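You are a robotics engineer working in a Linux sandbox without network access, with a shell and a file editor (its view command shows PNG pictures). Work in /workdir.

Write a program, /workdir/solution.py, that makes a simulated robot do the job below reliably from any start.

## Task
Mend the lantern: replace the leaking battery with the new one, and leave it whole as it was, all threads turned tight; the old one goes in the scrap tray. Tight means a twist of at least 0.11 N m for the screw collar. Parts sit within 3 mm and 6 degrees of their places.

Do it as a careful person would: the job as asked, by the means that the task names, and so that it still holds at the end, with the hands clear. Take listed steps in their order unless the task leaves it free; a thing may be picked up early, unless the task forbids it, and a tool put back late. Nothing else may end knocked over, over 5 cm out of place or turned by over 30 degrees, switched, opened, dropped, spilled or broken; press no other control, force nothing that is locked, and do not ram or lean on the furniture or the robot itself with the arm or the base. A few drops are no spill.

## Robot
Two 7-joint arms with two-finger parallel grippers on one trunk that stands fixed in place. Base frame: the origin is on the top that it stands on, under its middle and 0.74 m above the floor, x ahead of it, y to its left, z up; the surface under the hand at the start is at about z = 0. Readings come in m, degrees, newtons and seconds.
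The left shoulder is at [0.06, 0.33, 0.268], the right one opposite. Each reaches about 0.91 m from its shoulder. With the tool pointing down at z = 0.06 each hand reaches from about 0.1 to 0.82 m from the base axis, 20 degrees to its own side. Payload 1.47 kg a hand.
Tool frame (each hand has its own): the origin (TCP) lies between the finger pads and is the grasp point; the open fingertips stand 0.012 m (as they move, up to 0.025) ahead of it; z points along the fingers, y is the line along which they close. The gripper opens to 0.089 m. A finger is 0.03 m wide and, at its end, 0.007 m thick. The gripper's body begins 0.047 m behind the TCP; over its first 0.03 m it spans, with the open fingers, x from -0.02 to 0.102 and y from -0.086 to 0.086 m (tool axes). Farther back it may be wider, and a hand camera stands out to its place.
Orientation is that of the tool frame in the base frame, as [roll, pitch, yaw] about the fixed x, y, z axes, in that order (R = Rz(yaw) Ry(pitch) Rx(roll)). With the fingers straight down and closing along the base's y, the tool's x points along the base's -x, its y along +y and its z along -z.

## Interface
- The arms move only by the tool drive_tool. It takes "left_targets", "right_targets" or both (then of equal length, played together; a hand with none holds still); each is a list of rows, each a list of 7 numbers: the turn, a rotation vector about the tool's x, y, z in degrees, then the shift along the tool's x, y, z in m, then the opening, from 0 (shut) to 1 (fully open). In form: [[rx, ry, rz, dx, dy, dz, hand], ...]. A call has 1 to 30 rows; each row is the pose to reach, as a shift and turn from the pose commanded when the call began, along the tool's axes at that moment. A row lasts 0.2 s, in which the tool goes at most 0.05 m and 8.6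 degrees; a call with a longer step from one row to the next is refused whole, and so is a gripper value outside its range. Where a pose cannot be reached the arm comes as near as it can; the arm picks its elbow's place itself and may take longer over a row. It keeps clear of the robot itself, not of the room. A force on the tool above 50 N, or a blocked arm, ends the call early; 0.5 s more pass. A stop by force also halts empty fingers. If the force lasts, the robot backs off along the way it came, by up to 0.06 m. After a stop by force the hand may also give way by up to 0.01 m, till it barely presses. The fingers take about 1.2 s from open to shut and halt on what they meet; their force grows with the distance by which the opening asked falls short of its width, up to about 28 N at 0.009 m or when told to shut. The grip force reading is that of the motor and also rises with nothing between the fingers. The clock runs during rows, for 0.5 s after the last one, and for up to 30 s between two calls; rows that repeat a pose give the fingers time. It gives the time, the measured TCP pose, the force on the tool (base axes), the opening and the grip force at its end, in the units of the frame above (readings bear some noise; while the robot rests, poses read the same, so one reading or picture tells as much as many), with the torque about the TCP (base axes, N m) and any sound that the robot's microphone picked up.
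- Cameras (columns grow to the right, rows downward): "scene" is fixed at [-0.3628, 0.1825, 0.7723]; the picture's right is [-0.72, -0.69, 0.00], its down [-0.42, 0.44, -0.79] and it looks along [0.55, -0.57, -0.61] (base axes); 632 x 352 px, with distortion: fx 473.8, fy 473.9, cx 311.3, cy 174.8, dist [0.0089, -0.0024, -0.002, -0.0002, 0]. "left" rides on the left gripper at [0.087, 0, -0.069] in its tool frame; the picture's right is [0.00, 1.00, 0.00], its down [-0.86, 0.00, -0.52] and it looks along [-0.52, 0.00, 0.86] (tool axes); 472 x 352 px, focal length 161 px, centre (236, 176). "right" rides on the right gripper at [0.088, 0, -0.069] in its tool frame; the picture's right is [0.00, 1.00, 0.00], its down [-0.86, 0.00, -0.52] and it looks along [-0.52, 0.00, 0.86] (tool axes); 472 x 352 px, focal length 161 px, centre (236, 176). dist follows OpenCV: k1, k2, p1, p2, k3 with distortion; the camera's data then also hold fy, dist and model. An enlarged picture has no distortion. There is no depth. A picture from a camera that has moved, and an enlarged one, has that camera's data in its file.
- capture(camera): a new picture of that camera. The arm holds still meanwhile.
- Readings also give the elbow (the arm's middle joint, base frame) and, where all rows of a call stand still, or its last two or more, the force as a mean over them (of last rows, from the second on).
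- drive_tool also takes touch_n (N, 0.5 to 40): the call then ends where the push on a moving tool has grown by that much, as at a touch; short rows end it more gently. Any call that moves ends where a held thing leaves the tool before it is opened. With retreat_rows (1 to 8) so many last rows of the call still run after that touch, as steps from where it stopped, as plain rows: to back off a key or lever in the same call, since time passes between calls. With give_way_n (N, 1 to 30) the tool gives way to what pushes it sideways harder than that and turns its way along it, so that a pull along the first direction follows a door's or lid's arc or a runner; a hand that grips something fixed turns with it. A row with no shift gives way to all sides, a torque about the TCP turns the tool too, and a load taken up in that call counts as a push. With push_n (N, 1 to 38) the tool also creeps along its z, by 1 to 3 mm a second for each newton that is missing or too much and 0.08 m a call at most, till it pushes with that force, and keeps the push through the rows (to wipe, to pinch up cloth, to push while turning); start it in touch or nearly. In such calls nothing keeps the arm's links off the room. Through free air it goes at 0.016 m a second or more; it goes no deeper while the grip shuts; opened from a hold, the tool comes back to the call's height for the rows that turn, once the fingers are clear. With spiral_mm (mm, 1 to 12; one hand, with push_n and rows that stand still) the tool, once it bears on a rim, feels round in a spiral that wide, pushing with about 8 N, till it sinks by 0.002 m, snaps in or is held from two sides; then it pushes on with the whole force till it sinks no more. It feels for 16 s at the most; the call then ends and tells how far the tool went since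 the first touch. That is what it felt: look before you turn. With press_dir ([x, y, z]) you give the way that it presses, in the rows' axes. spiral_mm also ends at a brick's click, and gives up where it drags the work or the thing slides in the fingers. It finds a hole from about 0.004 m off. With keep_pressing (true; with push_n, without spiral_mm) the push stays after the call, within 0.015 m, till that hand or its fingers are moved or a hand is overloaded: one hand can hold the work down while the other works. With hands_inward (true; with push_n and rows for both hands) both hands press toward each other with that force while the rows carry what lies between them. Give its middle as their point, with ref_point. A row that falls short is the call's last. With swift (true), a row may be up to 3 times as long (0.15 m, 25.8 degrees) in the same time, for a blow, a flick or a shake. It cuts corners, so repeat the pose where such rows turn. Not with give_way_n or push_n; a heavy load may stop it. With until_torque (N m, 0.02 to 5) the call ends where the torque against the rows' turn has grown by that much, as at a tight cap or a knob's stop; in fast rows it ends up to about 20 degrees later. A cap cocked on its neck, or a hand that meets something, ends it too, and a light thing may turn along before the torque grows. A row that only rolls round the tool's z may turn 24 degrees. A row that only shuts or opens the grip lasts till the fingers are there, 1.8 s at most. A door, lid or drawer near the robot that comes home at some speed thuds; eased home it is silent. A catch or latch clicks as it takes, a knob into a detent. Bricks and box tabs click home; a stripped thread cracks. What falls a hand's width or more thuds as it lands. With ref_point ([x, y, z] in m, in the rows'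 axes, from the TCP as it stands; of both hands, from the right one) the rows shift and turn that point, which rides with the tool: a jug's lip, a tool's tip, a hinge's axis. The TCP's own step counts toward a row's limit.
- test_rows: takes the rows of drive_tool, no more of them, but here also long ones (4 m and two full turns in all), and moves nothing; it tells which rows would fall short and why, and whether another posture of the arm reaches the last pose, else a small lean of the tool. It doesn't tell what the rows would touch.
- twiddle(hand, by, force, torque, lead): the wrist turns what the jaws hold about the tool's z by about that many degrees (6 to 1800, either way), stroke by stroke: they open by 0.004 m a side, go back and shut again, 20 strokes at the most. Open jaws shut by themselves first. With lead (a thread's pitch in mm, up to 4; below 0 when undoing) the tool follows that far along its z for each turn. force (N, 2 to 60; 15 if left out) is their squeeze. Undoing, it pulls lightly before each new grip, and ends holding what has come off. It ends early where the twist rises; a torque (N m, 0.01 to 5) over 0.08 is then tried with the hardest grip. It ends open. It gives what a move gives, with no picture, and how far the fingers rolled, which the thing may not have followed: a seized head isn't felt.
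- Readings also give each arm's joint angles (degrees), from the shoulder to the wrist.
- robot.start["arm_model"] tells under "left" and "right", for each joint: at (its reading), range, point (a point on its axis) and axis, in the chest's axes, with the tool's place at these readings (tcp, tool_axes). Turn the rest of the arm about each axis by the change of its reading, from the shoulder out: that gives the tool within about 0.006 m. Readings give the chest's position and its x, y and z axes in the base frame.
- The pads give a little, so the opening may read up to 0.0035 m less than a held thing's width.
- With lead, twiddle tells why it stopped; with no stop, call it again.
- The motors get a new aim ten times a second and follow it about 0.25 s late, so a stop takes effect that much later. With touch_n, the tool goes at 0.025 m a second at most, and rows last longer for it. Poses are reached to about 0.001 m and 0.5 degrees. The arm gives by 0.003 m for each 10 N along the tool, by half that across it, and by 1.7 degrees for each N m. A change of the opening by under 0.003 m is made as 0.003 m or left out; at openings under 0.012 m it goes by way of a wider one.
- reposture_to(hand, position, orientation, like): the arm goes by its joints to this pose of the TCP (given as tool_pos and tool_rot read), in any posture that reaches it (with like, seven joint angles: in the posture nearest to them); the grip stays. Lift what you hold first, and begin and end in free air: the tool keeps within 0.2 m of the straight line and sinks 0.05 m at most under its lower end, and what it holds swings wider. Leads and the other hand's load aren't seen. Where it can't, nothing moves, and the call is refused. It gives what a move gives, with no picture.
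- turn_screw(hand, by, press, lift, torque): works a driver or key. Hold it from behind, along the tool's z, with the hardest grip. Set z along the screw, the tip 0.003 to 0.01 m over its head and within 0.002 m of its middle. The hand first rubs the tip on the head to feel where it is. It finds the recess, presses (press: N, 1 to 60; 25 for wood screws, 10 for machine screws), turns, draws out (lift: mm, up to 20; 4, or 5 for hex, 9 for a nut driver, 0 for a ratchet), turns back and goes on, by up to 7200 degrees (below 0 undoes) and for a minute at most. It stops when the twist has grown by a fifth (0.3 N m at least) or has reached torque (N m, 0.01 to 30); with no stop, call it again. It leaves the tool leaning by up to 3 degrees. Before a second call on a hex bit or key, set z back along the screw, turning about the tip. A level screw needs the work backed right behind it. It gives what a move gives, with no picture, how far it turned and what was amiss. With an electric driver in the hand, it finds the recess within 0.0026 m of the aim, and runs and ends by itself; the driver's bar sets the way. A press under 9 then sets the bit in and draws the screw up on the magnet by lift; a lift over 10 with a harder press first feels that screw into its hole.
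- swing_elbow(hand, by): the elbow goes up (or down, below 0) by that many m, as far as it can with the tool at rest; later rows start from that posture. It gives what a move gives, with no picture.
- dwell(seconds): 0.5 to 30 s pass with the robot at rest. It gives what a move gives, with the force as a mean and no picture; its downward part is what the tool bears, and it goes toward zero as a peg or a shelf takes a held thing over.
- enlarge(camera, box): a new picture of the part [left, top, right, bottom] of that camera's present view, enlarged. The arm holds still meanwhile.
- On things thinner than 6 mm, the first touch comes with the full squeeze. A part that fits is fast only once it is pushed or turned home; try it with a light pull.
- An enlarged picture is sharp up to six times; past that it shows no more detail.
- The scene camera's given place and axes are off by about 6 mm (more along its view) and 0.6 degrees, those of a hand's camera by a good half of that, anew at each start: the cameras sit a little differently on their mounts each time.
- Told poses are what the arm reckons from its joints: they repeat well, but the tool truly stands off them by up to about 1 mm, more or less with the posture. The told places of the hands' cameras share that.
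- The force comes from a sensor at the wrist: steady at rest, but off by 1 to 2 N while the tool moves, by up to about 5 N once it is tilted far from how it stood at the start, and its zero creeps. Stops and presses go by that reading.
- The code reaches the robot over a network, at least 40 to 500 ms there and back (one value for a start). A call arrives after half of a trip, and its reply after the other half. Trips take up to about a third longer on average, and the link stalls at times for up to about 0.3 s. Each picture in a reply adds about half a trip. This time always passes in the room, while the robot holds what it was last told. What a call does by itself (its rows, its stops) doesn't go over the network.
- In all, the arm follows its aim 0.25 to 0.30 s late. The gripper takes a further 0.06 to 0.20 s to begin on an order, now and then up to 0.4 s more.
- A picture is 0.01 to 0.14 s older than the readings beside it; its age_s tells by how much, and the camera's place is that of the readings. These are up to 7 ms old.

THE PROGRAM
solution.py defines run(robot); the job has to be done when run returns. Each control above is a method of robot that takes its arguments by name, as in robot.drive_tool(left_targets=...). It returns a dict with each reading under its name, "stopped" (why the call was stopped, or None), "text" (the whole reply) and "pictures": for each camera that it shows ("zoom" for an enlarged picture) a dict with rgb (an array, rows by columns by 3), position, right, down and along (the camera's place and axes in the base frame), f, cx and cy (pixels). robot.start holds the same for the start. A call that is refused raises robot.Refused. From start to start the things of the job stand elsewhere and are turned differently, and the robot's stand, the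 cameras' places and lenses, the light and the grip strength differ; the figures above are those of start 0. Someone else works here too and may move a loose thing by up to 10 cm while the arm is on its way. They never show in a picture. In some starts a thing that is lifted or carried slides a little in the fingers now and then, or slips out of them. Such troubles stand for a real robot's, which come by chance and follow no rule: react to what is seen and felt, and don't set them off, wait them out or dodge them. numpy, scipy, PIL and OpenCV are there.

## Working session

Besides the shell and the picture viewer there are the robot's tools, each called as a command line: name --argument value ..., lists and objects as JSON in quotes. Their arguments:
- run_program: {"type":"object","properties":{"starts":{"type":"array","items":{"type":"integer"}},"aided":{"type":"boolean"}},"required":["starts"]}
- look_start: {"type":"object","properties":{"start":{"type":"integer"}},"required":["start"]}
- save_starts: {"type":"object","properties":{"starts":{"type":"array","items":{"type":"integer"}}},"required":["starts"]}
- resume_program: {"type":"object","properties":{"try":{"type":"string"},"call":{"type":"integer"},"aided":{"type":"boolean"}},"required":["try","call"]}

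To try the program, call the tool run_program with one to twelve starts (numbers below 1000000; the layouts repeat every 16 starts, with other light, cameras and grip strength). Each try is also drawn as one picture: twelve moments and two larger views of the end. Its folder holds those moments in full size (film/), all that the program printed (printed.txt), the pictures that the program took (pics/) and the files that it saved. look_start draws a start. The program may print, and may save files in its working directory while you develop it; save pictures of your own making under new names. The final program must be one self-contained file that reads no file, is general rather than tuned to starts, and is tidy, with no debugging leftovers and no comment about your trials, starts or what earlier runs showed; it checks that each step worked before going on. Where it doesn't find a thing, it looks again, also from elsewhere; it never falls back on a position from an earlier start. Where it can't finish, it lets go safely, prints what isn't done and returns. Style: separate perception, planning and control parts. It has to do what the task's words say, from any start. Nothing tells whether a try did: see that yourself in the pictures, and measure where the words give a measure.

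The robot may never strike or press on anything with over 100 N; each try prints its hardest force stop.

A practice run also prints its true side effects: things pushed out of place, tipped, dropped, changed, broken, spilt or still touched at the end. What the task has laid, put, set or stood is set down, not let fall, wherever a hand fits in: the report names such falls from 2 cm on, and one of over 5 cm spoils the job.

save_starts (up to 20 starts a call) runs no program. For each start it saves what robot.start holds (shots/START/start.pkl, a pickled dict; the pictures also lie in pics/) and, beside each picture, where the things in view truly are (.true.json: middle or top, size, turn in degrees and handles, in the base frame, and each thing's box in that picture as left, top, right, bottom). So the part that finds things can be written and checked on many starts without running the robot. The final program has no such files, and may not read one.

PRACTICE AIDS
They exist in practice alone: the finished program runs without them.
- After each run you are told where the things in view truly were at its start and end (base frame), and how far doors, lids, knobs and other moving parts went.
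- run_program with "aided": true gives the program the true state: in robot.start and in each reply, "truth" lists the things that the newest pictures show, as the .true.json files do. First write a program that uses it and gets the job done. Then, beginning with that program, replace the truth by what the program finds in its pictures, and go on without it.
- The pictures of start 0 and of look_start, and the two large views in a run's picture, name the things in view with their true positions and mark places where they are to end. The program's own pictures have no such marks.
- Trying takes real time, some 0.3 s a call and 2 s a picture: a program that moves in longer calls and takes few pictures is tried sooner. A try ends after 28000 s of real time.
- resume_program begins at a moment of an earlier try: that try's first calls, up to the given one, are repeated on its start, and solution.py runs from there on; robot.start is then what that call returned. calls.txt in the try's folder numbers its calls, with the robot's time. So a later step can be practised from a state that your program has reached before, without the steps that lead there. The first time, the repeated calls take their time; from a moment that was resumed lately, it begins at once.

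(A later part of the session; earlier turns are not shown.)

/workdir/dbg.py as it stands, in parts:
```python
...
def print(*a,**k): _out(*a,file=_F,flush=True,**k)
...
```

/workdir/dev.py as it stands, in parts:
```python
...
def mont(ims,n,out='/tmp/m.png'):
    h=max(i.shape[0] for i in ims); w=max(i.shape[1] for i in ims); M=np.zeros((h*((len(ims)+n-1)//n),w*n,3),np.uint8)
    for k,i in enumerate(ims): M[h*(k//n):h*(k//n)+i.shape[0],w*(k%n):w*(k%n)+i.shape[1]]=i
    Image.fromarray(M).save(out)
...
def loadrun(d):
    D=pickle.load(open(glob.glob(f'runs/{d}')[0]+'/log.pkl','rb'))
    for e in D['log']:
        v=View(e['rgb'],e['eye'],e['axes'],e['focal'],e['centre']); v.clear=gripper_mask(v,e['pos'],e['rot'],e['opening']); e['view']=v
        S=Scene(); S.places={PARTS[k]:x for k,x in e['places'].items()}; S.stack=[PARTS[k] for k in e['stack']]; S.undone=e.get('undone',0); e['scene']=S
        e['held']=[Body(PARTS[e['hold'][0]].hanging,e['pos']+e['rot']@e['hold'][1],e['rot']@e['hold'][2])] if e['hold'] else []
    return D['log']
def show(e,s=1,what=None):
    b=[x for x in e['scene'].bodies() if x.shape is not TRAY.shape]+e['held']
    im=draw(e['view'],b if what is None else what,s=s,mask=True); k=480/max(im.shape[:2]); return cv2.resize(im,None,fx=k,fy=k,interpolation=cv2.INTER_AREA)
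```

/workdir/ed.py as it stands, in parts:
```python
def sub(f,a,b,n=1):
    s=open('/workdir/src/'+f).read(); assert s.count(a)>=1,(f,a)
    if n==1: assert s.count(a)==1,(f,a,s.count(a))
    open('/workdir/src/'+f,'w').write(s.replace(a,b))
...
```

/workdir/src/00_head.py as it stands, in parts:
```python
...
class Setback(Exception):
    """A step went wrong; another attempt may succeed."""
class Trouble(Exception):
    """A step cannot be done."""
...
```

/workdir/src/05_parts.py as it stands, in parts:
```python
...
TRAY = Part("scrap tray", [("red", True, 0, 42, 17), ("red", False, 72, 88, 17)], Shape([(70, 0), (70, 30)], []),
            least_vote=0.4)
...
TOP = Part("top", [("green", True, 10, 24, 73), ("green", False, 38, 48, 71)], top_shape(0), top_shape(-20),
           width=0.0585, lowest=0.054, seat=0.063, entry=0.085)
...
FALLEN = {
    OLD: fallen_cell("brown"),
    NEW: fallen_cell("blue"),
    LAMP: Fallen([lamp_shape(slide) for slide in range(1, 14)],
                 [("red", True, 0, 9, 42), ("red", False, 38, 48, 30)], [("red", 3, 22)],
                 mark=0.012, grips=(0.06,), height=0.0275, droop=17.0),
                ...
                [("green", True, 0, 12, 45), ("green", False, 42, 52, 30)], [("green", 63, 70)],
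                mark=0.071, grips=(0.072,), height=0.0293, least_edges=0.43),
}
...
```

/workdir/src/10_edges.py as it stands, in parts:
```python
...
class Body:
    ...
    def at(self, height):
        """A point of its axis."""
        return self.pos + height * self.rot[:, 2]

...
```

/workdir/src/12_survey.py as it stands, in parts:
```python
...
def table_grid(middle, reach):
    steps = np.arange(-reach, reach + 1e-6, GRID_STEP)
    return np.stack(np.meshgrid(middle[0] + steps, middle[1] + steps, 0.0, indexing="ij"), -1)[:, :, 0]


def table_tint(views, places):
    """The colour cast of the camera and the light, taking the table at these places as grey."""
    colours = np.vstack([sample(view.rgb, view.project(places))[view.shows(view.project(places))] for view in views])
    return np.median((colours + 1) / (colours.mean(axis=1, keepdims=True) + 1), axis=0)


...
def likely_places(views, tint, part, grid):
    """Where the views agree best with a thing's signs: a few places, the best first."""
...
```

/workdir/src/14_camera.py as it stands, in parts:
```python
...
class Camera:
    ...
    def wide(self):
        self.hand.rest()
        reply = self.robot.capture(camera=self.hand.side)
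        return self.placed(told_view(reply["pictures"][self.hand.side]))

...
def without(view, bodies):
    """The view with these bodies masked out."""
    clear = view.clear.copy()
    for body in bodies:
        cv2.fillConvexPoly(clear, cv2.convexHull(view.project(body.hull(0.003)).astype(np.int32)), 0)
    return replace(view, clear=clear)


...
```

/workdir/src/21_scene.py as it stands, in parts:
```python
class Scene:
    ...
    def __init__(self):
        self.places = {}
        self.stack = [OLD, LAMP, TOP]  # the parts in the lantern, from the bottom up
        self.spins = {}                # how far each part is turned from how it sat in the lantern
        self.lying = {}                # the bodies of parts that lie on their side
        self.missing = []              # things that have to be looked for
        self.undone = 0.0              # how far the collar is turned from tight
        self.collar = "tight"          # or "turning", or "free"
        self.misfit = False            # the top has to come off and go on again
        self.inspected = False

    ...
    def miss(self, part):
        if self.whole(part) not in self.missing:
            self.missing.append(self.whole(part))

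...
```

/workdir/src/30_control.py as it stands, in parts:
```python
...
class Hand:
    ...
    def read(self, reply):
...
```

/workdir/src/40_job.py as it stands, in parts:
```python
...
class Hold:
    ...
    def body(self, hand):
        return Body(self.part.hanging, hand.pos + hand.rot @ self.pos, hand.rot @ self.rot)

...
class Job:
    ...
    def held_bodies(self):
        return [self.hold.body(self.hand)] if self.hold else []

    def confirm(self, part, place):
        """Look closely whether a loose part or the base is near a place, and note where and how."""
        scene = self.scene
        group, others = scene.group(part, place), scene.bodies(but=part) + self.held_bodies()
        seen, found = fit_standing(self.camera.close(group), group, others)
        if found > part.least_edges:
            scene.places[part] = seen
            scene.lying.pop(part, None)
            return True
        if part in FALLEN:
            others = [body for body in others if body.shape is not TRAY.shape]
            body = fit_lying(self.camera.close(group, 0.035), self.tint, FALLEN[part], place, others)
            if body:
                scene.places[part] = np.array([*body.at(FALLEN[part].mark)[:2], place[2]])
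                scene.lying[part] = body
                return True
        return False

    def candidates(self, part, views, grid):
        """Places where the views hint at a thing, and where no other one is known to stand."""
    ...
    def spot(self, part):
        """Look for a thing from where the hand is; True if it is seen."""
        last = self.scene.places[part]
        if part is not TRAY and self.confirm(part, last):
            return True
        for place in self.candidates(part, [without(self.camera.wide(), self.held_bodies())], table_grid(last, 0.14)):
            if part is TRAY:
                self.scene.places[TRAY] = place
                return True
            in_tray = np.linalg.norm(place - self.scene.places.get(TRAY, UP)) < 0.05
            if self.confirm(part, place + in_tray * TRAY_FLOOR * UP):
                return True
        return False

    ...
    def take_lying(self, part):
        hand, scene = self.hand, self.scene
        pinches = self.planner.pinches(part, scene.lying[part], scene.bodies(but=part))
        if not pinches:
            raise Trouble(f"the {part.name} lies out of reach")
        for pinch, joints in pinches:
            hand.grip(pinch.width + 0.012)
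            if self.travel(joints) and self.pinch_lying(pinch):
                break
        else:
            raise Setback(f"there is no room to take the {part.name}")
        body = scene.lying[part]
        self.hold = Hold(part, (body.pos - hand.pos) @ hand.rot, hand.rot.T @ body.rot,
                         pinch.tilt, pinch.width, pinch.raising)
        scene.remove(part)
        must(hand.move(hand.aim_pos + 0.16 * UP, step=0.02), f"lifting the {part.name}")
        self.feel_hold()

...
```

```bash
cd /workdir; cat src/22_plan.py; cat build.py inj1.py inj2.py dbg.py
```

```text
CLEARANCE = 0.008
LOW_THINGS = 0.04   # whatever lies about on the table may be this high
UNSEEN_BEHIND = -0.225


def gripper_balls(opening):
    """Balls (x, y, z, radius in the tool frame) that cover the gripper, fingertips first."""
    half, tip = opening / 2, fingertip_lead(opening)
    pairs = [(half + 0.003, tip - 0.012, 0.014), (half + 0.01, tip - 0.04, 0.017),
             (half / 2 + 0.04, -0.05, 0.024), (0.025, -0.097, 0.04)]
    balls = [(0.0, side * y, z, radius) for y, z, radius in pairs for side in (-1, 1)]
    return np.array(balls + [(0.055, 0.0, -0.085, 0.018), (0.09, 0.0, -0.08, 0.022)])


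def gripper_points(opening):
    """Points that fill the gripper and its camera, in the tool frame."""
    boxes = gripper_boxes(opening) + [((0.04, 0.11), (-0.025, 0.025), (-0.055, -0.1))]
    return np.vstack([np.stack(combinations(*[np.linspace(*span, 6) for span in box]), axis=1) for box in boxes])


def grip_pose(part, place, heading, tilt):
    """The tool's pose(s) for pinching an upright part as low down as is allowed."""
    rot, tilt = tool_axes(heading, tilt), np.asarray(tilt)[..., None]
    across = -0.008 * np.clip(tilt / 20.0, -1.0, 1.0)
    rise = (FINGER_WIDTH / 2 - np.abs(across)) * np.abs(np.sin(np.radians(tilt)))
    tip = place + (part.lowest + rise) * UP
    return tip - across * rot[..., 0] - fingertip_lead(part.width) * rot[..., 2], rot


def collar_pose(place, heading, tilt, back=0.0):
    """The tool's pose(s) for pinching the collar from the side."""
    rot = tool_axes(heading, tilt)
    return place + COLLAR_GRIP_HEIGHT * UP - (0.012 + back) * rot[..., 2], rot


def approach_opening(part):
    return min(FULL_OPENING, part.width + 0.024)


def apart(bodies, place):
    """The bodies that do not stand at this place."""
    return [body for body in bodies if np.linalg.norm((body.pos - place)[:2]) > 0.025 and body.shape is not TRAY.shape]


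def combinations(*choices):
    return [values.ravel().astype(float) for values in np.meshgrid(*choices)]


@dataclass
class Transfer:
    """How to move a part. Its bearings are the tool's headings, from straight out from the arm."""

    tilt: float
    first_bearing: float
    last_bearing: float
    height: float       # of the part's foot on the way
    hover: float        # of the tool above its grip, before it takes the part
    joints: np.ndarray  # at that hover


@dataclass
class Pinch:
    """A grip on a lying part: across it, or (at a turn of 90 either way) on a battery's two ends."""

    part: Part
    turn: float   # of the tool's heading from the part's
    along: float  # from the part's foot
    tilt: float
    roll: float   # of the tool about the part
    depth: float  # of the fingertips beyond the part's axis

    @property
    def width(self):
        return CELL_LENGTH if abs(self.turn) == 90 else self.part.width

    @property
    def raising(self):
        """Whether the part is to stand again, and the hand can stand it up from this grip."""
        return self.part in MENDED and self.turn == 0 and self.tilt < -15 and self.along == FALLEN[self.part].grips[-1]

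    def pose(self, body):
        axis = body.rot[:, 2]
        roll = Rotation.from_rotvec(self.roll * axis, degrees=True).as_matrix()
        rot = roll @ tool_axes(heading_of(axis) + self.turn, self.tilt)
        return body.pos + self.along * axis - self.depth * roll @ UP - fingertip_lead(self.width) * rot[:, 2], rot


def all_pinches(part):
    across = product((0, 180), FALLEN[part].grips, (-25, -17, 0, 17, 30), (-14, 0, 14), (0.004, 0.008))
    by_ends = product((-90, 90), (0.03,), (0,), range(-48, 49, 12), (0.006,)) if part.shape is CELL else ()
    return [Pinch(part, *values) for values in (*across, *by_ends)]


@dataclass
class Sweep:
    """How to work the collar: the tool's headings run through middle +- half."""

    tilt: float
    middle: float
    half: float
    joints: np.ndarray  # at the middle heading, drawn back by BACK

    BACK = 0.09


class Planner:
    """Finds postures and ways that one arm can take and that keep clear of the room."""

    def __init__(self, arm, other_arm):
        self.arm = arm
        self.posts = [(arm.foot, 0.072, 0.3), (other_arm.foot, 0.12, 1.0), (np.zeros(3), 0.05, 1.0)]
        self.tall = cKDTree(np.empty((0, 3)))

    def note_tall(self, points):
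        """Take the points, and all that is under them, as being in the way."""
        points = points[np.linalg.norm((points - self.arm.foot)[:, :2], axis=1) > 0.11]
        columns = np.vstack([points - drop * UP for drop in np.arange(0.0, 0.45, 0.016)])
        self.tall = cKDTree(np.unique(np.round(columns[columns[:, 2] > 0] / 0.008), axis=0) * 0.008)

    def gaps(self, centres, radii, bodies):
        """How far each ball is from the room and from the bodies."""
        gaps = np.minimum(self.tall.query(centres, distance_upper_bound=0.15)[0], centres[..., 0] - UNSEEN_BEHIND)
        posts = [(body.pos, body.shape.radius, body.pos[2] + body.shape.top) for body in bodies]
        for place, radius, top in self.posts + posts:
            aside = np.linalg.norm((centres - place)[..., :2], axis=-1) - radius
            gaps = np.minimum(gaps, np.hypot(np.maximum(aside, 0), np.maximum(centres[..., 2] - top, 0)))
        return gaps - radii

    def clearance(self, joints, opening, bodies):
        """The least gap of each posture."""
        flat, balls = joints.reshape(-1, 7), gripper_balls(opening)
        tcp, tool, _, _ = self.arm.forward(flat)
        centres, radii = self.arm.links(flat)
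        centres = np.concatenate([tcp[:, None] + balls[:, :3] @ tool.transpose(0, 2, 1), centres], axis=1)
        radii = np.concatenate([balls[:, 3], radii])
        above = (centres[..., 2] - radii)[:, 4:].min(axis=1) - LOW_THINGS
        gaps = self.gaps(centres, radii, bodies).min(axis=1)
        return np.where(above < CLEARANCE, np.minimum(above, gaps), gaps).reshape(joints.shape[:-1])

    def strain(self, joints, opening, bodies):
        """A cost for each posture: it grows near things and joint ends, and is endless at them."""
        gap, slack = self.clearance(joints, opening, bodies), self.arm.slack(joints)
        cost = 3.0 * np.clip(1 - gap / 0.04, 0, 1) ** 2 + 1.5 * np.clip(1 - slack / 12.0, 0, 1) ** 2
        return np.where((gap > CLEARANCE) & (slack > 0), cost, np.inf)

    def trace(self, joints, poses, opening, bodies):
        """The postures as the arms follow the poses, and the worst strain for each arm."""
        track, lost = [], np.zeros(len(joints), bool)
        for pos, rot in poses:
            joints, reached = self.arm.solve(joints, pos, rot, 7)
            track.append(joints)
            lost |= ~reached
        track = np.array(track)
        return track, np.where(lost, np.inf, self.strain(track, opening, bodies).max(axis=0))

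    def azimuth(self, place):
        return heading_of(place - self.arm.foot)

    def station(self, azimuth, bearing=0.0, tilt=10.0, radius=0.36, height=0.34):
        """Pose(s) high above the table; angles count toward the arm's own side."""
        azimuth, bearing = self.arm.outward * azimuth, self.arm.outward * bearing
        pos = self.arm.foot + np.asarray(radius)[..., None] * level(azimuth) + np.multiply.outer(height, UP)
        return pos, tool_axes(azimuth + bearing, tilt)

    def routes(self, start, goal, opening, bodies):
        """Lists of postures that lead to the goal in clear straight lines of the joints, best first."""
        stops, valid = self.arm.posture(*self.station(*combinations(
            [-20, 10, 40, 70, 100], [-110, 0, 110], [-15, 15], [0.26, 0.34], [0.27, 0.37])))
        stops = np.vstack([goal, stops[valid]])
        shares = np.linspace(0, 1, 15)[:, None, None]
        ends = self.clearance(np.array([start, goal]), opening, bodies)
        needed = np.minimum(0.025, np.minimum(ends[0] - 0.003 + 0.06 * shares, ends[1] - 0.003 + 0.06 * (1 - shares)))

        def effort(first, last):
            clear = self.clearance(first + shares * (last - first), opening, bodies) >= needed[..., 0]
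            return np.where(clear.all(axis=0), np.linalg.norm((last - first) * [2, 2, 1, 2, 1, 1, 0.4], axis=-1), np.inf)

        there, on = effort(start, stops), effort(stops, goal)
        routes = [(there[0], [goal])] + [(a + b + 30, [stop, goal]) for a, b, stop in zip(there, on, stops)][1:]
        for first in np.argsort(there)[:4]:
            rest = effort(stops[first], stops) + on
            routes.append((there[first] + rest.min() + 60, [stops[first], stops[np.argmin(rest)], goal]))
        return [route for cost, route in sorted(routes, key=lambda item: item[0]) if np.isfinite(cost)]

    def outlooks(self, place, bodies):
        """Postures for looking down at a place from different sides, the easiest first."""
        bearing, tilt, rise = combinations(np.arange(-90, 91, 15), [0, -12, -24, -36], [0.05, 0.09])
        pos, rot = place + np.outer(LANTERN_HEIGHT + rise, UP), tool_axes(self.azimuth(place) + bearing, tilt)
        joints, valid = self.arm.posture(pos, rot)
        cost = np.where(valid, self.strain(joints, FULL_OPENING, bodies), np.inf) + np.abs(tilt + 10) / 40 + 3 * rise
        chosen = []
        for wish in (0, -70, 70):
            best = np.argmin(cost + np.abs(bearing - wish) / 30)
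            if np.isfinite(cost[best]):
                chosen.append(joints[best])
                cost[bearing == bearing[best]] = np.inf
        return chosen

    def arc(self, first, last, first_bearing, last_bearing, shares):
        """Places and headings on the way between two places, going round the arm's foot."""
        radii = [np.linalg.norm((place - self.arm.foot)[:2]) for place in (first, last)]
        way = []
        for share in shares:
            azimuth = self.azimuth(first) + share * wrapped(self.azimuth(last) - self.azimuth(first))
            place = self.arm.foot + np.interp(share, [0, 1], radii) * level(azimuth)
            way.append((place, azimuth + first_bearing + share * (last_bearing - first_bearing)))
        return way

    def grips(self, part, place, bodies):
        """All grips of a part at a place: their bearings, tilts, postures and costs."""
        bearing, tilt = combinations(np.arange(-150, 151, 15), [0, -8, -16, -24, -32, -42, 15, 30])
        joints, valid = self.arm.posture(*grip_pose(part, place, self.azimuth(place) + bearing, tilt))
        cost = np.where(valid, self.strain(joints, approach_opening(part), apart(bodies, place)), np.inf)
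        return bearing, tilt, joints, cost + np.abs(tilt) / 60 + (bearing / 150) ** 2

    def carrying_height(self, part, first, last, bodies):
        """The least height at which a part passes over all that is on its way."""
        places = np.array([place for place, _ in self.arc(first, last, 0, 0, np.linspace(0, 1, 15))])
        rim = (places[:, None] + part.shape.radius * level(np.arange(0.0, 360.0, 45.0))).reshape(-1, 3)
        rim = rim[np.linalg.norm(rim - self.arm.foot, axis=1) > 0.09]
        for height in np.arange(CELL.top + 0.012, 0.28, 0.005):
            if self.gaps(rim + height * UP, 0.0, bodies).min() > 0.015:
                break
        return height - part.hanging.bottom

    def transfers(self, part, first, last, bodies, turn=None, held=None):
        """Ways to take the part at one place and to set it down at another, best first.

        `turn` is how far the part should turn on the way, if that matters.
        `held` gives bearing, tilt and posture where the part is in the fingers already.
        """
        start_bearing, start_tilt, joints, start_cost = \
            self.grips(part, first, bodies) if held is None else [np.array([value]) for value in (*held, 0.0)]
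        end_bearing, end_tilt, _, end_cost = self.grips(part, last, bodies)
        pairs = start_cost[:, None] + end_cost + np.abs(start_bearing[:, None] - end_bearing) / 200
        pairs[start_tilt[:, None] != end_tilt] = np.inf
        if turn is not None:
            turns = self.azimuth(last) + end_bearing - self.azimuth(first) - start_bearing[:, None]
            pairs += np.minimum(np.abs(wrapped(turns - turn)) / 12, 3.0)
        best = np.argsort(pairs, axis=None)[:min(150, np.isfinite(pairs).sum())]
        if not len(best):
            return []
        a, b = np.unravel_index(best, pairs.shape)
        way = self.arc(first, last, start_bearing[a], end_bearing[b], np.linspace(0, 1, 9))
        height, opening = self.carrying_height(part, first, last, bodies), approach_opening(part)
        hover = part.shape.top - part.lowest + 0.035

        def poses(steps, heights):
            return [grip_pose(part, place + z * UP, heading, start_tilt[a]) for place, heading in steps for z in heights]

        near, far = apart(bodies, first), apart(bodies, last)
        hovering, come = self.trace(joints[a], poses(way[:1], [first[2] + hover * (held is None)]), opening, near)
        lifted, lift = self.trace(joints[a], poses(way[:1], np.linspace(first[2], height, 3)[1:]), part.width, near)
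        across, cross = self.trace(lifted[-1], poses(way[1:], [height]), part.width, bodies)
        _, lower = self.trace(across[-1], poses(way[-1:], np.linspace(height, last[2], 4)[1:]), opening, far)
        cost = pairs[a, b] + np.max([lift, cross, lower] + [come] * (held is None), axis=0)
        return [Transfer(start_tilt[a[k]], start_bearing[a[k]], end_bearing[b[k]], height, hover, hovering[-1, k])
                for k in np.argsort(cost) if np.isfinite(cost[k])]

    def sweeps(self, place, bodies):
        """Ways to work the collar of the lantern at this place, best first."""
        others = apart(bodies, place)
        middle, tilt, swing = combinations(np.arange(-180, 180, 10), [65, 73], [-50, -25, 0, 25, 50])
        joints, valid = self.arm.posture(*collar_pose(place, middle, tilt), swing)
        valid &= np.isfinite(self.strain(joints, FULL_OPENING, others))
        if not valid.any():
            return []
        middle, tilt, joints, found = middle[valid], tilt[valid], joints[valid], []
        out, entering = self.trace(joints, [collar_pose(place, middle, tilt, back)
                                            for back in np.linspace(0, Sweep.BACK, 4)], FULL_OPENING, others)
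        for half in (30.0, 22.0, 15.0):
            tracks, costs = zip(*[self.trace(joints, [collar_pose(place, middle + turn, tilt)
                                                      for turn in np.linspace(0, side * (half + 4), 6)],
                                             COLLAR_WIDTH + 0.012, others) for side in (-1, 1)])
            pace = np.abs(np.diff(tracks, axis=1)).max(axis=(0, 1, 3)) / ((half + 4) / 5)
            cost = np.max([entering, *costs], axis=0) + np.where(pace < 2.2, pace, np.inf) + 45.0 / half
            found += [(cost[k], Sweep(tilt[k], middle[k], half, out[-1, k])) for k in np.flatnonzero(np.isfinite(cost))]
        return [sweep for _, sweep in sorted(found, key=lambda item: item[0])]

    def pinches(self, part, lying, bodies):
        """Unlike grips on a lying part, each with a posture above it; those with the most room come first."""
        pinches, swings = zip(*product(all_pinches(part), (0, -40, 40)))
        pos, rot = map(np.array, zip(*[pinch.pose(lying) for pinch in pinches]))
        joints, valid = self.arm.posture(pos, rot, swings)
        track, strain = self.trace(joints, [(pos + rise * UP, rot) for rise in (0, 0.07, 0.14)], part.width, [])
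        floor, best = lying.pos[2] - FALLEN[part].height, {}
        for k in np.flatnonzero(valid & np.isfinite(strain)):
            pinch = pinches[k]
            points = gripper_points(pinch.width + 0.012) @ rot[k].T + pos[k]
            # A touch does no harm to the base or the tray, and the tray is not as round as its shape.
            cost = sum({BASE.shape: 0.2, TRAY.shape: 0.03}.get(body.shape, 99) * body.contains(points).sum()
                       for body in [*bodies, replace(lying, shape=part.shape)])
            cost += strain[k] / 3 + (abs(pinch.tilt) + abs(pinch.roll)) / 40 + 20 * abs(pinch.along - 0.03)
            cost += abs(swings[k]) / 80 - 150 * pinch.depth - 4 * pinch.raising
            kind = pinch.turn, pinch.along
            if points[:, 2].min() > floor - 0.001 and cost < best.get(kind, (20,))[0]:
                best[kind] = cost, pinch, track[-1, k]
        return [(pinch, joints) for _, pinch, joints in sorted(best.values(), key=lambda item: item[0])]

    def perches(self, spots, tilts, bearing, bodies):
        """Spots, and postures that can go straight down to them; early spots and tilts and the bearing are best."""
        rank, choice, turn, swing = combinations(range(len(spots)), range(len(tilts)),
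                                                 np.arange(-180, 180, 20), [-40, 0, 40])
        spots, tilt = np.reshape(spots, (-1, 3))[rank.astype(int)], np.array(tilts)[choice.astype(int)]
        pos, rot = spots + 0.035 * UP, tool_axes(self.azimuth(spots) + bearing + turn, tilt)
        joints, valid = self.arm.posture(pos, rot, swing)
        track, strain = self.trace(joints, [(pos + rise * UP, rot) for rise in (0.035, 0.1, 0.17)], TOP.width, bodies)
        cost = np.where(valid, strain + rank / 5 + choice + np.abs(turn) / 90 + np.abs(swing) / 80, np.inf)
        return [(spots[k], track[-1, k]) for k in np.argsort(cost)[:8] if np.isfinite(cost[k])]

    def parking_spots(self, grid, bare, lantern, bodies):
        """Free places on the table for a part of the lantern, some way apart, best first."""
        spots, bare = grid[bare > 0.034], bare[bare > 0.034]
        radius = np.linalg.norm(spots - self.arm.foot, axis=1)
        gap = self.gaps(spots + 0.03 * UP, 0.03, bodies)
        cost = (np.linalg.norm(spots - lantern, axis=1) / 0.3 + np.clip(0.23 - radius, 0, 1) / 0.05
                + 2 * np.clip(1 - gap / 0.07, 0, 1) ** 2 + np.clip(0.055 - bare, 0, 1) / 0.03)
        cost[(gap < 0.018) | (radius > 0.45)] = np.inf
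        chosen = []
        while np.isfinite(cost).any() and len(chosen) < 12:
            chosen.append(spots[np.argmin(cost)])
            cost[np.linalg.norm(spots - chosen[-1], axis=1) < 0.035] = np.inf
        return chosen
import glob,re,sys
s='\n\n\n'.join(open(f).read().strip('\n') for f in sorted(glob.glob('/workdir/src/*.py')))+'\n'
s=re.sub(r'\n{4,}','\n\n\n',s)
for extra in sys.argv[1:]: s+=open(extra).read()
open('/workdir/solution.py','w').write(s)

_RNG=[None]; _DROP={}
_carry=Job.carry
def _carry_drop(self,target,straighten):
    if _RNG[0] is None:
        _RNG[0]=np.random.default_rng(int(self.hand.robot.start['pictures']['scene']['rgb'].sum()))
        r=_RNG[0]; kind=int(abs(self.scene.places[BASE][0])*1000+abs(self.scene.places[BASE][1])*1000+r.integers(100))%5
        if kind<3:
            _DROP[NEW,False]=r.uniform(0.25,0.8)
            if kind==0: _DROP[OLD,False]=r.uniform(0.4,0.9)
        else: _DROP[[LAMP,TOP][kind-3],False]=r.uniform(0.4,0.95)
    share=_DROP.pop((self.hold.part,straighten),None)
    if share is None: return _carry(self,target,straighten)
    hand=self.hand; drive=hand.drive
    def d(poses,**k):
        del hand.drive
        n=max(1,int(share*len(poses))); w=self.hold.width+0.012
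        print('INJECT drop',self.hold.part.name,'%.2f'%share,'height %.3f'%(poses[n][0][2]-hand.pos[2]+self.hold.body(hand).pos[2]))
        drive(poses[:n]+[(*p[:2],w) for p in poses[n:n+3]]); hand.rest(); hand.grip(0.0); return False
    hand.drive=d
    try: return _carry(self,target,straighten)
    finally: hand.__dict__.pop('drive',None)
Job.carry=_carry_drop

_RNG=[None]; _DROP={}
_carry=Job.carry
def _carry_drop(self,target,straighten):
    if _RNG[0] is None:
        _RNG[0]=r=np.random.default_rng(int(self.hand.robot.start['pictures']['scene']['rgb'].sum()))
        _DROP[[TOP,LAMP][int(r.integers(2))],False]=r.uniform(0.8,0.97)
    share=_DROP.pop((self.hold.part,straighten),None)
    if share is None: return _carry(self,target,straighten)
    hand=self.hand; drive=hand.drive
    def d(poses,**k):
        del hand.drive
        n=max(1,int(share*len(poses))); w=self.hold.width+0.014
        drive(poses[:n]); pos,rot=hand.aim_pos,hand.aim_rot
        for _ in range(30):
            rv=level(np.array(_RNG[0].uniform(0,360)))*(50 if self.hold.part is TOP else 65); R=Rotation.from_rotvec(rv,degrees=True).as_matrix()@rot
            way=line(pos,rot,pos,R)
            if R[2,2]<-0.3 and hand.can_follow(way) and np.isfinite(self.planner.trace(hand.joints[None],way,w,self.scene.bodies())[1][0]): drive(way); break
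        print('INJECT tip',self.hold.part.name,'%.2f'%share,'height %.3f'%(self.hold.body(hand).pos[2]),rv.round())
        hand.grip(w); hand.move(hand.aim_pos-0.04*hand.aim_rot[:,2]); hand.move(pos+0.03*UP,rot); hand.grip(0.0); return False
    hand.drive=d
    try: return _carry(self,target,straighten)
    finally: hand.__dict__.pop('drive',None)
Job.carry=_carry_drop


import pickle, traceback, time
np.set_printoptions(precision=4,suppress=True,linewidth=220)
_LOG=[]; _T={}; _J=[]; _out=print; _F=open('dbg.txt','w'); _N=[0]; _SEEN={}; _EV=[]
def print(*a,**k): _out(*a,file=_F,flush=True,**k)
_WATCH=('lantern base','scrap tray','new battery','leaking battery','lamp unit','lantern hood')
_NAMES={'lantern':'lantern base','scrap tray':'scrap tray','leaking battery':'leaking battery','new battery':'new battery','lamp unit':'lamp unit','top':'lantern hood'}
_HALF={'lantern':0.026,'scrap tray':0.015,'leaking battery':0.0305,'new battery':0.0305,'lamp unit':0.0295,'top':0.071}
class _Spy:
    def __init__(s,r): s._r=r; s.t=0
    def __getattr__(s,k):
        f=getattr(s._r,k)
        if k in('start','Refused'): return f
        def g(**kw):
            try: r=f(**kw)
            except s._r.Refused as e: print('   REFUSED',k,str(e)[:160]); raise
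            s.t=r.get('time_s',s.t); t=r.get('truth'); t=t['things'] if isinstance(t,dict) else t
            for x in t or []:
                if 'centre' in x: _T[x['name']]=x
            _N[0]+=1
            held=[_NAMES[j.hold.part.name] for j in _J if j.hold]
            for n in _WATCH:
                if n in _T:
                    c=np.array(_T[n]['centre'])
                    if n in _SEEN and n not in held and np.linalg.norm((c-_SEEN[n])*[1,1,0.5])>0.006: print('   MOVED call',_N[0],'t=%.0f'%s.t,n,_SEEN[n],'->',c,'tilt',_T[n]['tilt']); _EV.append('moved '+n)
                    _SEEN[n]=c
            if r.get('stopped'): print('   stop t=%.0f'%s.t,k,str(r['stopped'])[:110])
            ex=[l for l in r['text'].split('\n') if any(w in l for w in('sound','heard','thud','crack','click','out of reach','fall short'))]
            if ex: print('   text t=%.0f'%s.t,k,str(ex)[:200])
            return r
        return g
def _true(part):
    x=_T.get(_NAMES[part.name]); return None if x is None else np.array(x['centre'])-_HALF[part.name]*UP
def _mm(v): return (np.array(v)*1000).round(1)
def _wrap(cls,name,after=None,before=None):
    f=getattr(cls,name)
    def g(self,*a,**k):
        if before: before(self,*a)
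        r=f(self,*a,**k)
        if after: after(self,r,*a)
        return r
    setattr(cls,name,g)
def _snap(c,v,*a):
    j=[j for j in _J if j.camera is c][0]
    _LOG.append(dict(t=c.robot.t,rgb=v.rgb,eye=v.eye,axes=v.axes,focal=v.focal,centre=v.centre,pos=c.hand.pos,rot=c.hand.rot,opening=c.hand.opening,joints=c.hand.joints,truth=dict(_T),
        places={p.name:x for p,x in j.scene.places.items()},stack=[p.name for p in j.scene.stack],undone=j.scene.undone,hold=j.hold and (j.hold.part.name,j.hold.pos,j.hold.rot)))
_wrap(Camera,'wide',_snap); _wrap(Camera,'close',_snap); _wrap(Job,'__init__',lambda s,r,*a:_J.append(s))
_fit=fit; _last=[0]; _best=[0]
def fit(*a,**k):
    r=_fit(*a,**k); _last[0]=r[1]; _best[0]=max(_best[0],r[1])
    if k.get('error') is not None: print('   calib',round(r[1],2),_mm(r[2]))
    return r
def _conf(s,r,part,place):
    t=_true(part)
    if part in s.scene.lying: print('   lying',heading_of(s.scene.lying[part].rot[:,2]).round(),end='')
    print('   see#%d %s %s %.2f'%(len(_LOG)-1,part.name,r,_last[0]),'moved',_mm(s.scene.places[part]-place)[:2],'err',None if t is None else _mm(s.scene.places[part]-t)[:2])
_wrap(Job,'confirm',_conf)
_prev=[None]
def _held(s,r,*a):
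    b=s.hold.body(s.hand); t=_true(s.hold.part)
    print('   held#%d %.2f'%(len(_LOG)-1,_best[0]),'change',_mm(b.pos-_prev[0].pos),'lean %.1f'%np.degrees(np.arccos(min(1,b.rot[2,2]))),'err',None if t is None else (_mm(b.pos+b.rot[:,2]*_HALF[s.hold.part.name]-t-_HALF[s.hold.part.name]*UP),_T[_NAMES[s.hold.part.name]]['tilt']))
_wrap(Job,'check_hold',_held,lambda s,*a:(_prev.__setitem__(0,s.hold.body(s.hand)),_best.__setitem__(0,0)))
for _n in ('prepare','find','bring','take_lying','lay_down','undo_collar','tighten_collar','inspect','finish'):
    _wrap(Job,_n,before=lambda s,*a,_n=_n:print('== call %d t=%.0f'%(_N[0],s.hand.robot.t),_n,[getattr(p,'name',None) for p in a]))

_wrap(Job,'come_over',lambda s,r,*a:print('   plan tilt %d bearings %d %d height %.3f to'%(r[0].tilt,r[0].first_bearing,r[0].last_bearing,r[0].height),r[1].round(3),s.hand.joints.round()))
_wrap(Job,'reach_collar',lambda s,r:print('   sweep',r.tilt,r.middle,r.half,s.hand.joints.round()))
_wrap(Job,'leave_collar',before=lambda s,*a:print('   leave',s.scene.undone,s.hand.joints.round()))
_wrap(Job,'lower',lambda s,r,place,h:print('   lower',r,_mm(s.hold.body(s.hand).pos-place),s.hand.force))
_wrap(Job,'collar_twist',lambda s,r:print('   twist %.2f'%r,s.scene.undone,_T.get('lantern base',{}).get('yaw')) if s.scene.undone<70 or abs(r)>0.08 else None)
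_wrap(Job,'stroke',lambda s,r,*a,**k:print('[%s %s F%.0f]'%(_T.get('lantern base',{}).get('yaw'),_mm(_true(BASE)-s.scene.places[BASE])[:2].round().astype(int) if _T else '',s.hand.force[2]),end=''))
_wrap(Job,'collar_is_free',lambda s,r:print('   free',r,s.scene.undone))
_wrap(Job,'explore',lambda s,r,*a:print('   found',[(p.name,x.round(3)[:2]) for p,x in s.scene.places.items()]))
_wrap(Job,'fell_back',lambda s,r,p:print('   fell back',r,'%.2f'%_last[0]))
_wrap(Planner,'pinches',lambda s,r,*a:print('   pinches',[tuple(vars(p).values())[1:] for p,j in r[:4]]))
_fl=fit_lying
def fit_lying(view,tint,fallen,place,others):
    _best[0]=0; r=_fl(view,tint,fallen,place,others); _last[0]=_best[0]; return r
_wrap(Job,'lay_down',lambda s,r,p:print('   laid',s.hand.pos.round(3),s.hand.joints.round()))
_wrap(Job,'pinch_lying',lambda s,r,p:print('   pinch',r,tuple(vars(p).values())[1:],s.hand.opening))
_run=run
def run(robot):
    try: _run(_Spy(robot))
    except Exception: print(traceback.format_exc()); _out(traceback.format_exc().strip().split('\n')[-1])
    _F.flush(); _out(_N,[l.replace('; trying again','')[:90] for l in open('dbg.txt').read().split('\n') if 'again' in l or 'Given' in l or 'Not done' in l or 'mended' in l or 'INJECT' in l])
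    for k in ('lantern base','screw collar','lantern globe','lantern hood','lamp unit','seal ring','reflector','new battery','leaking battery'):
        if k in _T: print(k,_T[k]['centre'],_T[k]['yaw'],_T[k]['tilt'],end='; ')
    pickle.dump(dict(log=_LOG,tall=[j.planner.tall.data for j in _J],bare=[j.bare for j in _J]),open('log.pkl','wb'))
```

```bash
cd /workdir; for s in 20 22; do echo "#### $s"; grep -n -A30 INJECT runs/023_start$s/dbg.txt | cut -c1-220 | head -50; done; cat dev.py
```

```text
#### 20
16:INJECT tip top 0.88 height 0.175 [50.  6.  0.]
17-   text t=283 drive_tool ['heard: thud']
18-the top has slipped out; trying again
19-== call 126 t=291 find ['top']
20-   fell back False 0.14
21-   see#25 top False 0.00 moved [0. 0.] err [ -7.4 -39.9]
22-   lying 9.0   see#28 top True 0.44 moved [-6.6  0.5] err [126.  -39.4]
23-== call 148 t=314 bring ['top', None]
24-== call 148 t=314 take_lying ['top']
25-   pinches []
26-Given up: the top lies out of reach.
27-== call 148 t=314 finish []
28-Not done: the leaking battery is not in the scrap tray; the new battery is not in the lantern; the top is not in the lantern; the collar is not tight.
29-lantern base [0.204, -0.386, 0.026] -75.0 0; screw collar [0.288, -0.409, 0.014] -100.0 0; lantern globe [0.288, -0.409, 0.031] -101.0 0; lantern hood [0.288, -0.409, 0.071] -101.0 0; lamp unit [0.203, -0.385, 0.082] 
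#### 22
16:INJECT tip top 0.89 height 0.173 [41. 28.  0.]
17-   text t=295 drive_tool ['heard: thud, thud']
18-the top has slipped out; trying again
19-== call 128 t=303 find ['top']
20-   fell back False 0.82
21-   see#22 top False 0.26 moved [0. 0.] err [ 10.4 -26.7]
22-   lying -175.0   see#25 top True 0.43 moved [-10.7  13.8] err [119.6 -36.9]
23-== call 139 t=334 bring ['top', None]
24-== call 139 t=334 take_lying ['top']
25-   pinches []
26-Given up: the top lies out of reach.
27-== call 139 t=334 finish []
28-Not done: the leaking battery is not in the scrap tray; the new battery is not in the lantern; the top is not in the lantern; the collar is not tight.
29-lantern base [0.224, -0.383, 0.026] -41.0 0; screw collar [0.288, -0.435, 0.014] -36.0 0; lantern globe [0.287, -0.435, 0.031] -61.0 0; lantern hood [0.287, -0.435, 0.071] -61.0 0; lamp unit [0.223, -0.383, 0.082] -41
import pickle,glob,sys,os,time
for f in sorted(glob.glob('/workdir/src/*.py')): exec(compile(open(f).read(),f,'exec'))
from PIL import Image
np.set_printoptions(precision=4,suppress=True,linewidth=200)
def mkview(p,pos,rot,opening):
    v=View(p['rgb'],np.array(p['position']),np.stack([p['right'],p['down'],p['along']],1),p['f'],np.array([p['cx'],p['cy']])-0.5)
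    v.clear=gripper_mask(v,np.array(pos),rot,opening); return v
def draw(v,bodies,others=(),s=2,mask=False):
    im=cv2.resize(v.rgb,None,fx=s,fy=s,interpolation=cv2.INTER_CUBIC)
    if bodies:
        P,N=visible_edges(v,bodies,list(others))
        for u in (v.project(P)+0.5)*s-0.5: cv2.circle(im,tuple(np.round(u*16).astype(int)),14,(0,255,255),-1,cv2.LINE_AA,4)
    if mask:
        m=cv2.resize(v.clear,None,fx=s,fy=s,interpolation=cv2.INTER_NEAREST); cs,_=cv2.findContours(m,cv2.RETR_LIST,cv2.CHAIN_APPROX_NONE); cv2.drawContours(im,cs,-1,(255,0,255),1)
    return im
def mont(ims,n,out='/tmp/m.png'):
    h=max(i.shape[0] for i in ims); w=max(i.shape[1] for i in ims); M=np.zeros((h*((len(ims)+n-1)//n),w*n,3),np.uint8)
    for k,i in enumerate(ims): M[h*(k//n):h*(k//n)+i.shape[0],w*(k%n):w*(k%n)+i.shape[1]]=i
    Image.fromarray(M).save(out)
def load13(s):
    D=pickle.load(open(glob.glob(f'runs/01[34]_start{s}/log.pkl')[0],'rb'))
    for e in D['log']: e['view']=mkview(e['pic'],e['pos'],e['rot'],e['opening'])
    D['survey']=[e['view'] for e in D['log'] if e['tag']=='survey']; D['lantern']=[e['view'] for e in D['log'] if e['tag']=='lantern']
    D['truth']={}
    for e in D['log']: D['truth'].update(e['truth'])
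    D['foot']=np.array([0.06,0.33 if D['side']=='left' else -0.33,0]); return D
STARTS=[16,18,20,21,25,27,29,30]
PARTS={p.name:p for p in (BASE,TRAY,OLD,NEW,LAMP,TOP)}
def loadrun(d):
    D=pickle.load(open(glob.glob(f'runs/{d}')[0]+'/log.pkl','rb'))
    for e in D['log']:
        v=View(e['rgb'],e['eye'],e['axes'],e['focal'],e['centre']); v.clear=gripper_mask(v,e['pos'],e['rot'],e['opening']); e['view']=v
        S=Scene(); S.places={PARTS[k]:x for k,x in e['places'].items()}; S.stack=[PARTS[k] for k in e['stack']]; S.undone=e.get('undone',0); e['scene']=S
        e['held']=[Body(PARTS[e['hold'][0]].hanging,e['pos']+e['rot']@e['hold'][1],e['rot']@e['hold'][2])] if e['hold'] else []
    return D['log']
def show(e,s=1,what=None):
    b=[x for x in e['scene'].bodies() if x.shape is not TRAY.shape]+e['held']
    im=draw(e['view'],b if what is None else what,s=s,mask=True); k=480/max(im.shape[:2]); return cv2.resize(im,None,fx=k,fy=k,interpolation=cv2.INTER_AREA)
```

```bash
cd /workdir; cat > /tmp/a.py <<'E'
exec(open('/workdir/dev.py').read())
ims=[]
for r,ks in (('023_start20',(25,26,27,28)),('023_start22',(22,23,24,25))):
    L=loadrun(r)
    for k in ks:
        e=L[k]; print(r,k,{n:p.round(3) for n,p in e['places'].items()},e['stack'],e['truth'].get('lantern hood',{}).get('centre'))
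        ims.append(show(e))
mont(ims,4)
E
python /tmp/a.py
```

```text
023_start20 25 {'lantern': array([ 0.204, -0.386,  0.   ]), 'new battery': array([ 0.245, -0.546,  0.   ]), 'scrap tray': array([ 0.064, -0.623,  0.   ]), 'top': array([ 0.281, -0.449,  0.   ])} ['leaking battery', 'lamp unit'] [0.288, -0.409, 0.071]
023_start20 26 {'lantern': array([ 0.204, -0.386,  0.   ]), 'new battery': array([ 0.245, -0.546,  0.   ]), 'scrap tray': array([ 0.064, -0.623,  0.   ]), 'top': array([ 0.281, -0.449,  0.   ])} ['leaking battery', 'lamp unit'] [0.288, -0.409, 0.071]
023_start20 27 {'lantern': array([ 0.204, -0.386,  0.   ]), 'new battery': array([ 0.245, -0.546,  0.   ]), 'scrap tray': array([ 0.064, -0.623,  0.   ]), 'top': array([ 0.281, -0.449,  0.   ])} ['leaking battery', 'lamp unit'] [0.288, -0.409, 0.071]
023_start20 28 {'lantern': array([ 0.204, -0.386,  0.   ]), 'new battery': array([ 0.245, -0.546,  0.   ]), 'scrap tray': array([ 0.064, -0.623,  0.   ]), 'top': array([ 0.281, -0.449,  0.   ])} ['leaking battery', 'lamp unit'] [0.288, -0.409, 0.071]
023_start22 22 {'lantern': array([ 0.224, -0.383,  0.   ]), 'new battery': array([ 0.073, -0.454,  0.   ]), 'scrap tray': array([ 0.167, -0.565,  0.   ]), 'top': array([ 0.297, -0.462,  0.   ])} ['leaking battery', 'lamp unit'] [0.287, -0.435, 0.071]
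023_start22 23 {'lantern': array([ 0.224, -0.383,  0.   ]), 'new battery': array([ 0.073, -0.454,  0.   ]), 'scrap tray': array([ 0.167, -0.565,  0.   ]), 'top': array([ 0.297, -0.462,  0.   ])} ['leaking battery', 'lamp unit'] [0.287, -0.435, 0.071]
023_start22 24 {'lantern': array([ 0.224, -0.383,  0.   ]), 'new battery': array([ 0.073, -0.454,  0.   ]), 'scrap tray': array([ 0.167, -0.565,  0.   ]), 'top': array([ 0.297, -0.462,  0.   ])} ['leaking battery', 'lamp unit'] [0.287, -0.435, 0.071]
023_start22 25 {'lantern': array([ 0.224, -0.383,  0.   ]), 'new battery': array([ 0.073, -0.454,  0.   ]), 'scrap tray': array([ 0.167, -0.565,  0.   ]), 'top': array([ 0.297, -0.462,  0.   ])} ['leaking battery', 'lamp unit'] [0.287, -0.435, 0.071]
```

View /tmp/m.png

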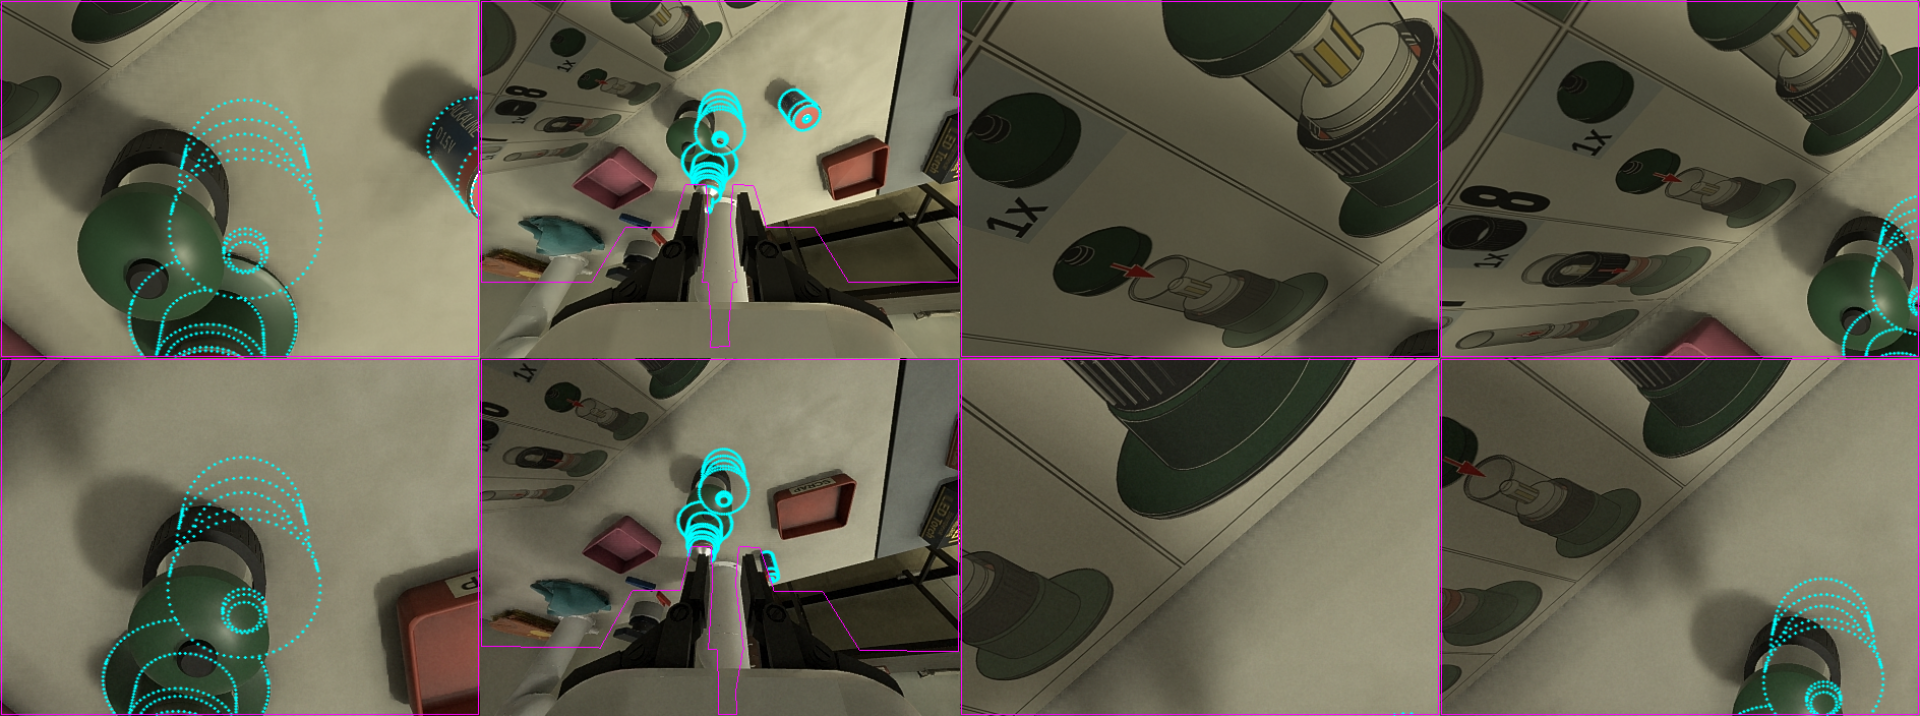

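```bash
cd /workdir; cat > /tmp/a.py <<'E'
exec(open('/workdir/dev.py').read())
for r,k in (('023_start20',26),('023_start22',23)):
    L=loadrun(r); e=L[k]
    views=[x['view'] for x in L[:14]]
    foot=np.array([0.06,-0.33,0]); grid=table_grid(foot+[0.1,0,0],0.42); near=grid[np.linalg.norm(grid-foot,axis=-1)<0.3][::7]
    tint=table_tint(views,near); last=e['places']['top']
    print(r,last,e['truth']['lantern hood']['centre'])
    print(likely_places([e['view']],tint,TOP,table_grid(last,0.14)))
    print(likely_places([e['view']],tint,FALLEN[TOP],table_grid(last,0.14)))
E
python /tmp/a.py
```

```text
023_start20 [ 0.2806 -0.4489  0.    ] [0.288, -0.409, 0.071]
[array([ 0.4206, -0.4489,  0.    ]), array([ 0.2823, -0.41  ,  0.    ]), array([ 0.2433, -0.4284,  0.    ])]
[array([ 0.4182, -0.4321,  0.    ]), array([ 0.3626, -0.4709,  0.    ]), array([ 0.2132, -0.4263,  0.    ])]
023_start22 [ 0.2974 -0.4617  0.    ] [0.287, -0.435, 0.071]
[array([ 0.4174, -0.4857,  0.    ]), array([ 0.2858, -0.4351,  0.    ]), array([ 0.2414, -0.4457,  0.    ])]
[array([ 0.4109, -0.4832,  0.    ]), array([ 0.2905, -0.44  ,  0.    ]), array([ 0.2257, -0.4243,  0.    ])]
```

```bash
cd /workdir; cp -r src old4; cat > /tmp/e.py <<'E'
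from ed import *
sub('05_parts.py','least_edges=0.43','least_edges=0.47')
sub('21_scene.py','''        self.missing = []              # things that have to be looked for
''','''        self.missing = []              # things that have to be looked for
        self.out_of_reach = []         # places where no lying part can be taken up
''')
sub('40_job.py','''            if body:
                scene.places[part] = np.array([*body.at(FALLEN[part].mark)[:2], place[2]])
                scene.lying[part] = body
                return True
''','''            seen = body and np.array([*body.at(FALLEN[part].mark)[:2], place[2]])
            if body and all(np.linalg.norm(seen - spot) > 0.03 for spot in scene.out_of_reach):
                scene.places[part], scene.lying[part] = seen, body
                return True
''')
sub('40_job.py','''        for place in self.candidates(part, [without(self.camera.wide(), self.held_bodies())], table_grid(last, 0.14)):
''','''        places = self.candidates(part, [without(self.camera.wide(), self.held_bodies())], table_grid(last, 0.14))
        for place in places if part is TRAY else sorted(places, key=lambda each: np.linalg.norm(each - last)):
''')
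sub('40_job.py','''            raise Trouble(f"the {part.name} lies out of reach")
''','''            scene.out_of_reach.append(scene.places[part])
            scene.miss(part)
            raise Setback(f"what looks like the {part.name} lies out of reach")
''')
E
cat ed.py; PYTHONPATH=/workdir python /tmp/e.py; grep -n "cannot be found" src/40_job.py
```

```text
def sub(f,a,b,n=1):
    s=open('/workdir/src/'+f).read(); assert s.count(a)>=1,(f,a)
    if n==1: assert s.count(a)==1,(f,a,s.count(a))
    open('/workdir/src/'+f,'w').write(s.replace(a,b))
def between(f,a,b,new):
    s=open('/workdir/src/'+f).read(); assert s.count(a)==1,(f,a,s.count(a)); i=s.index(a); j=s.index(b,i) if b else len(s)
    open('/workdir/src/'+f,'w').write(s[:i]+new+s[j:])
202:        raise Trouble(f"the {part.name} cannot be found")
```

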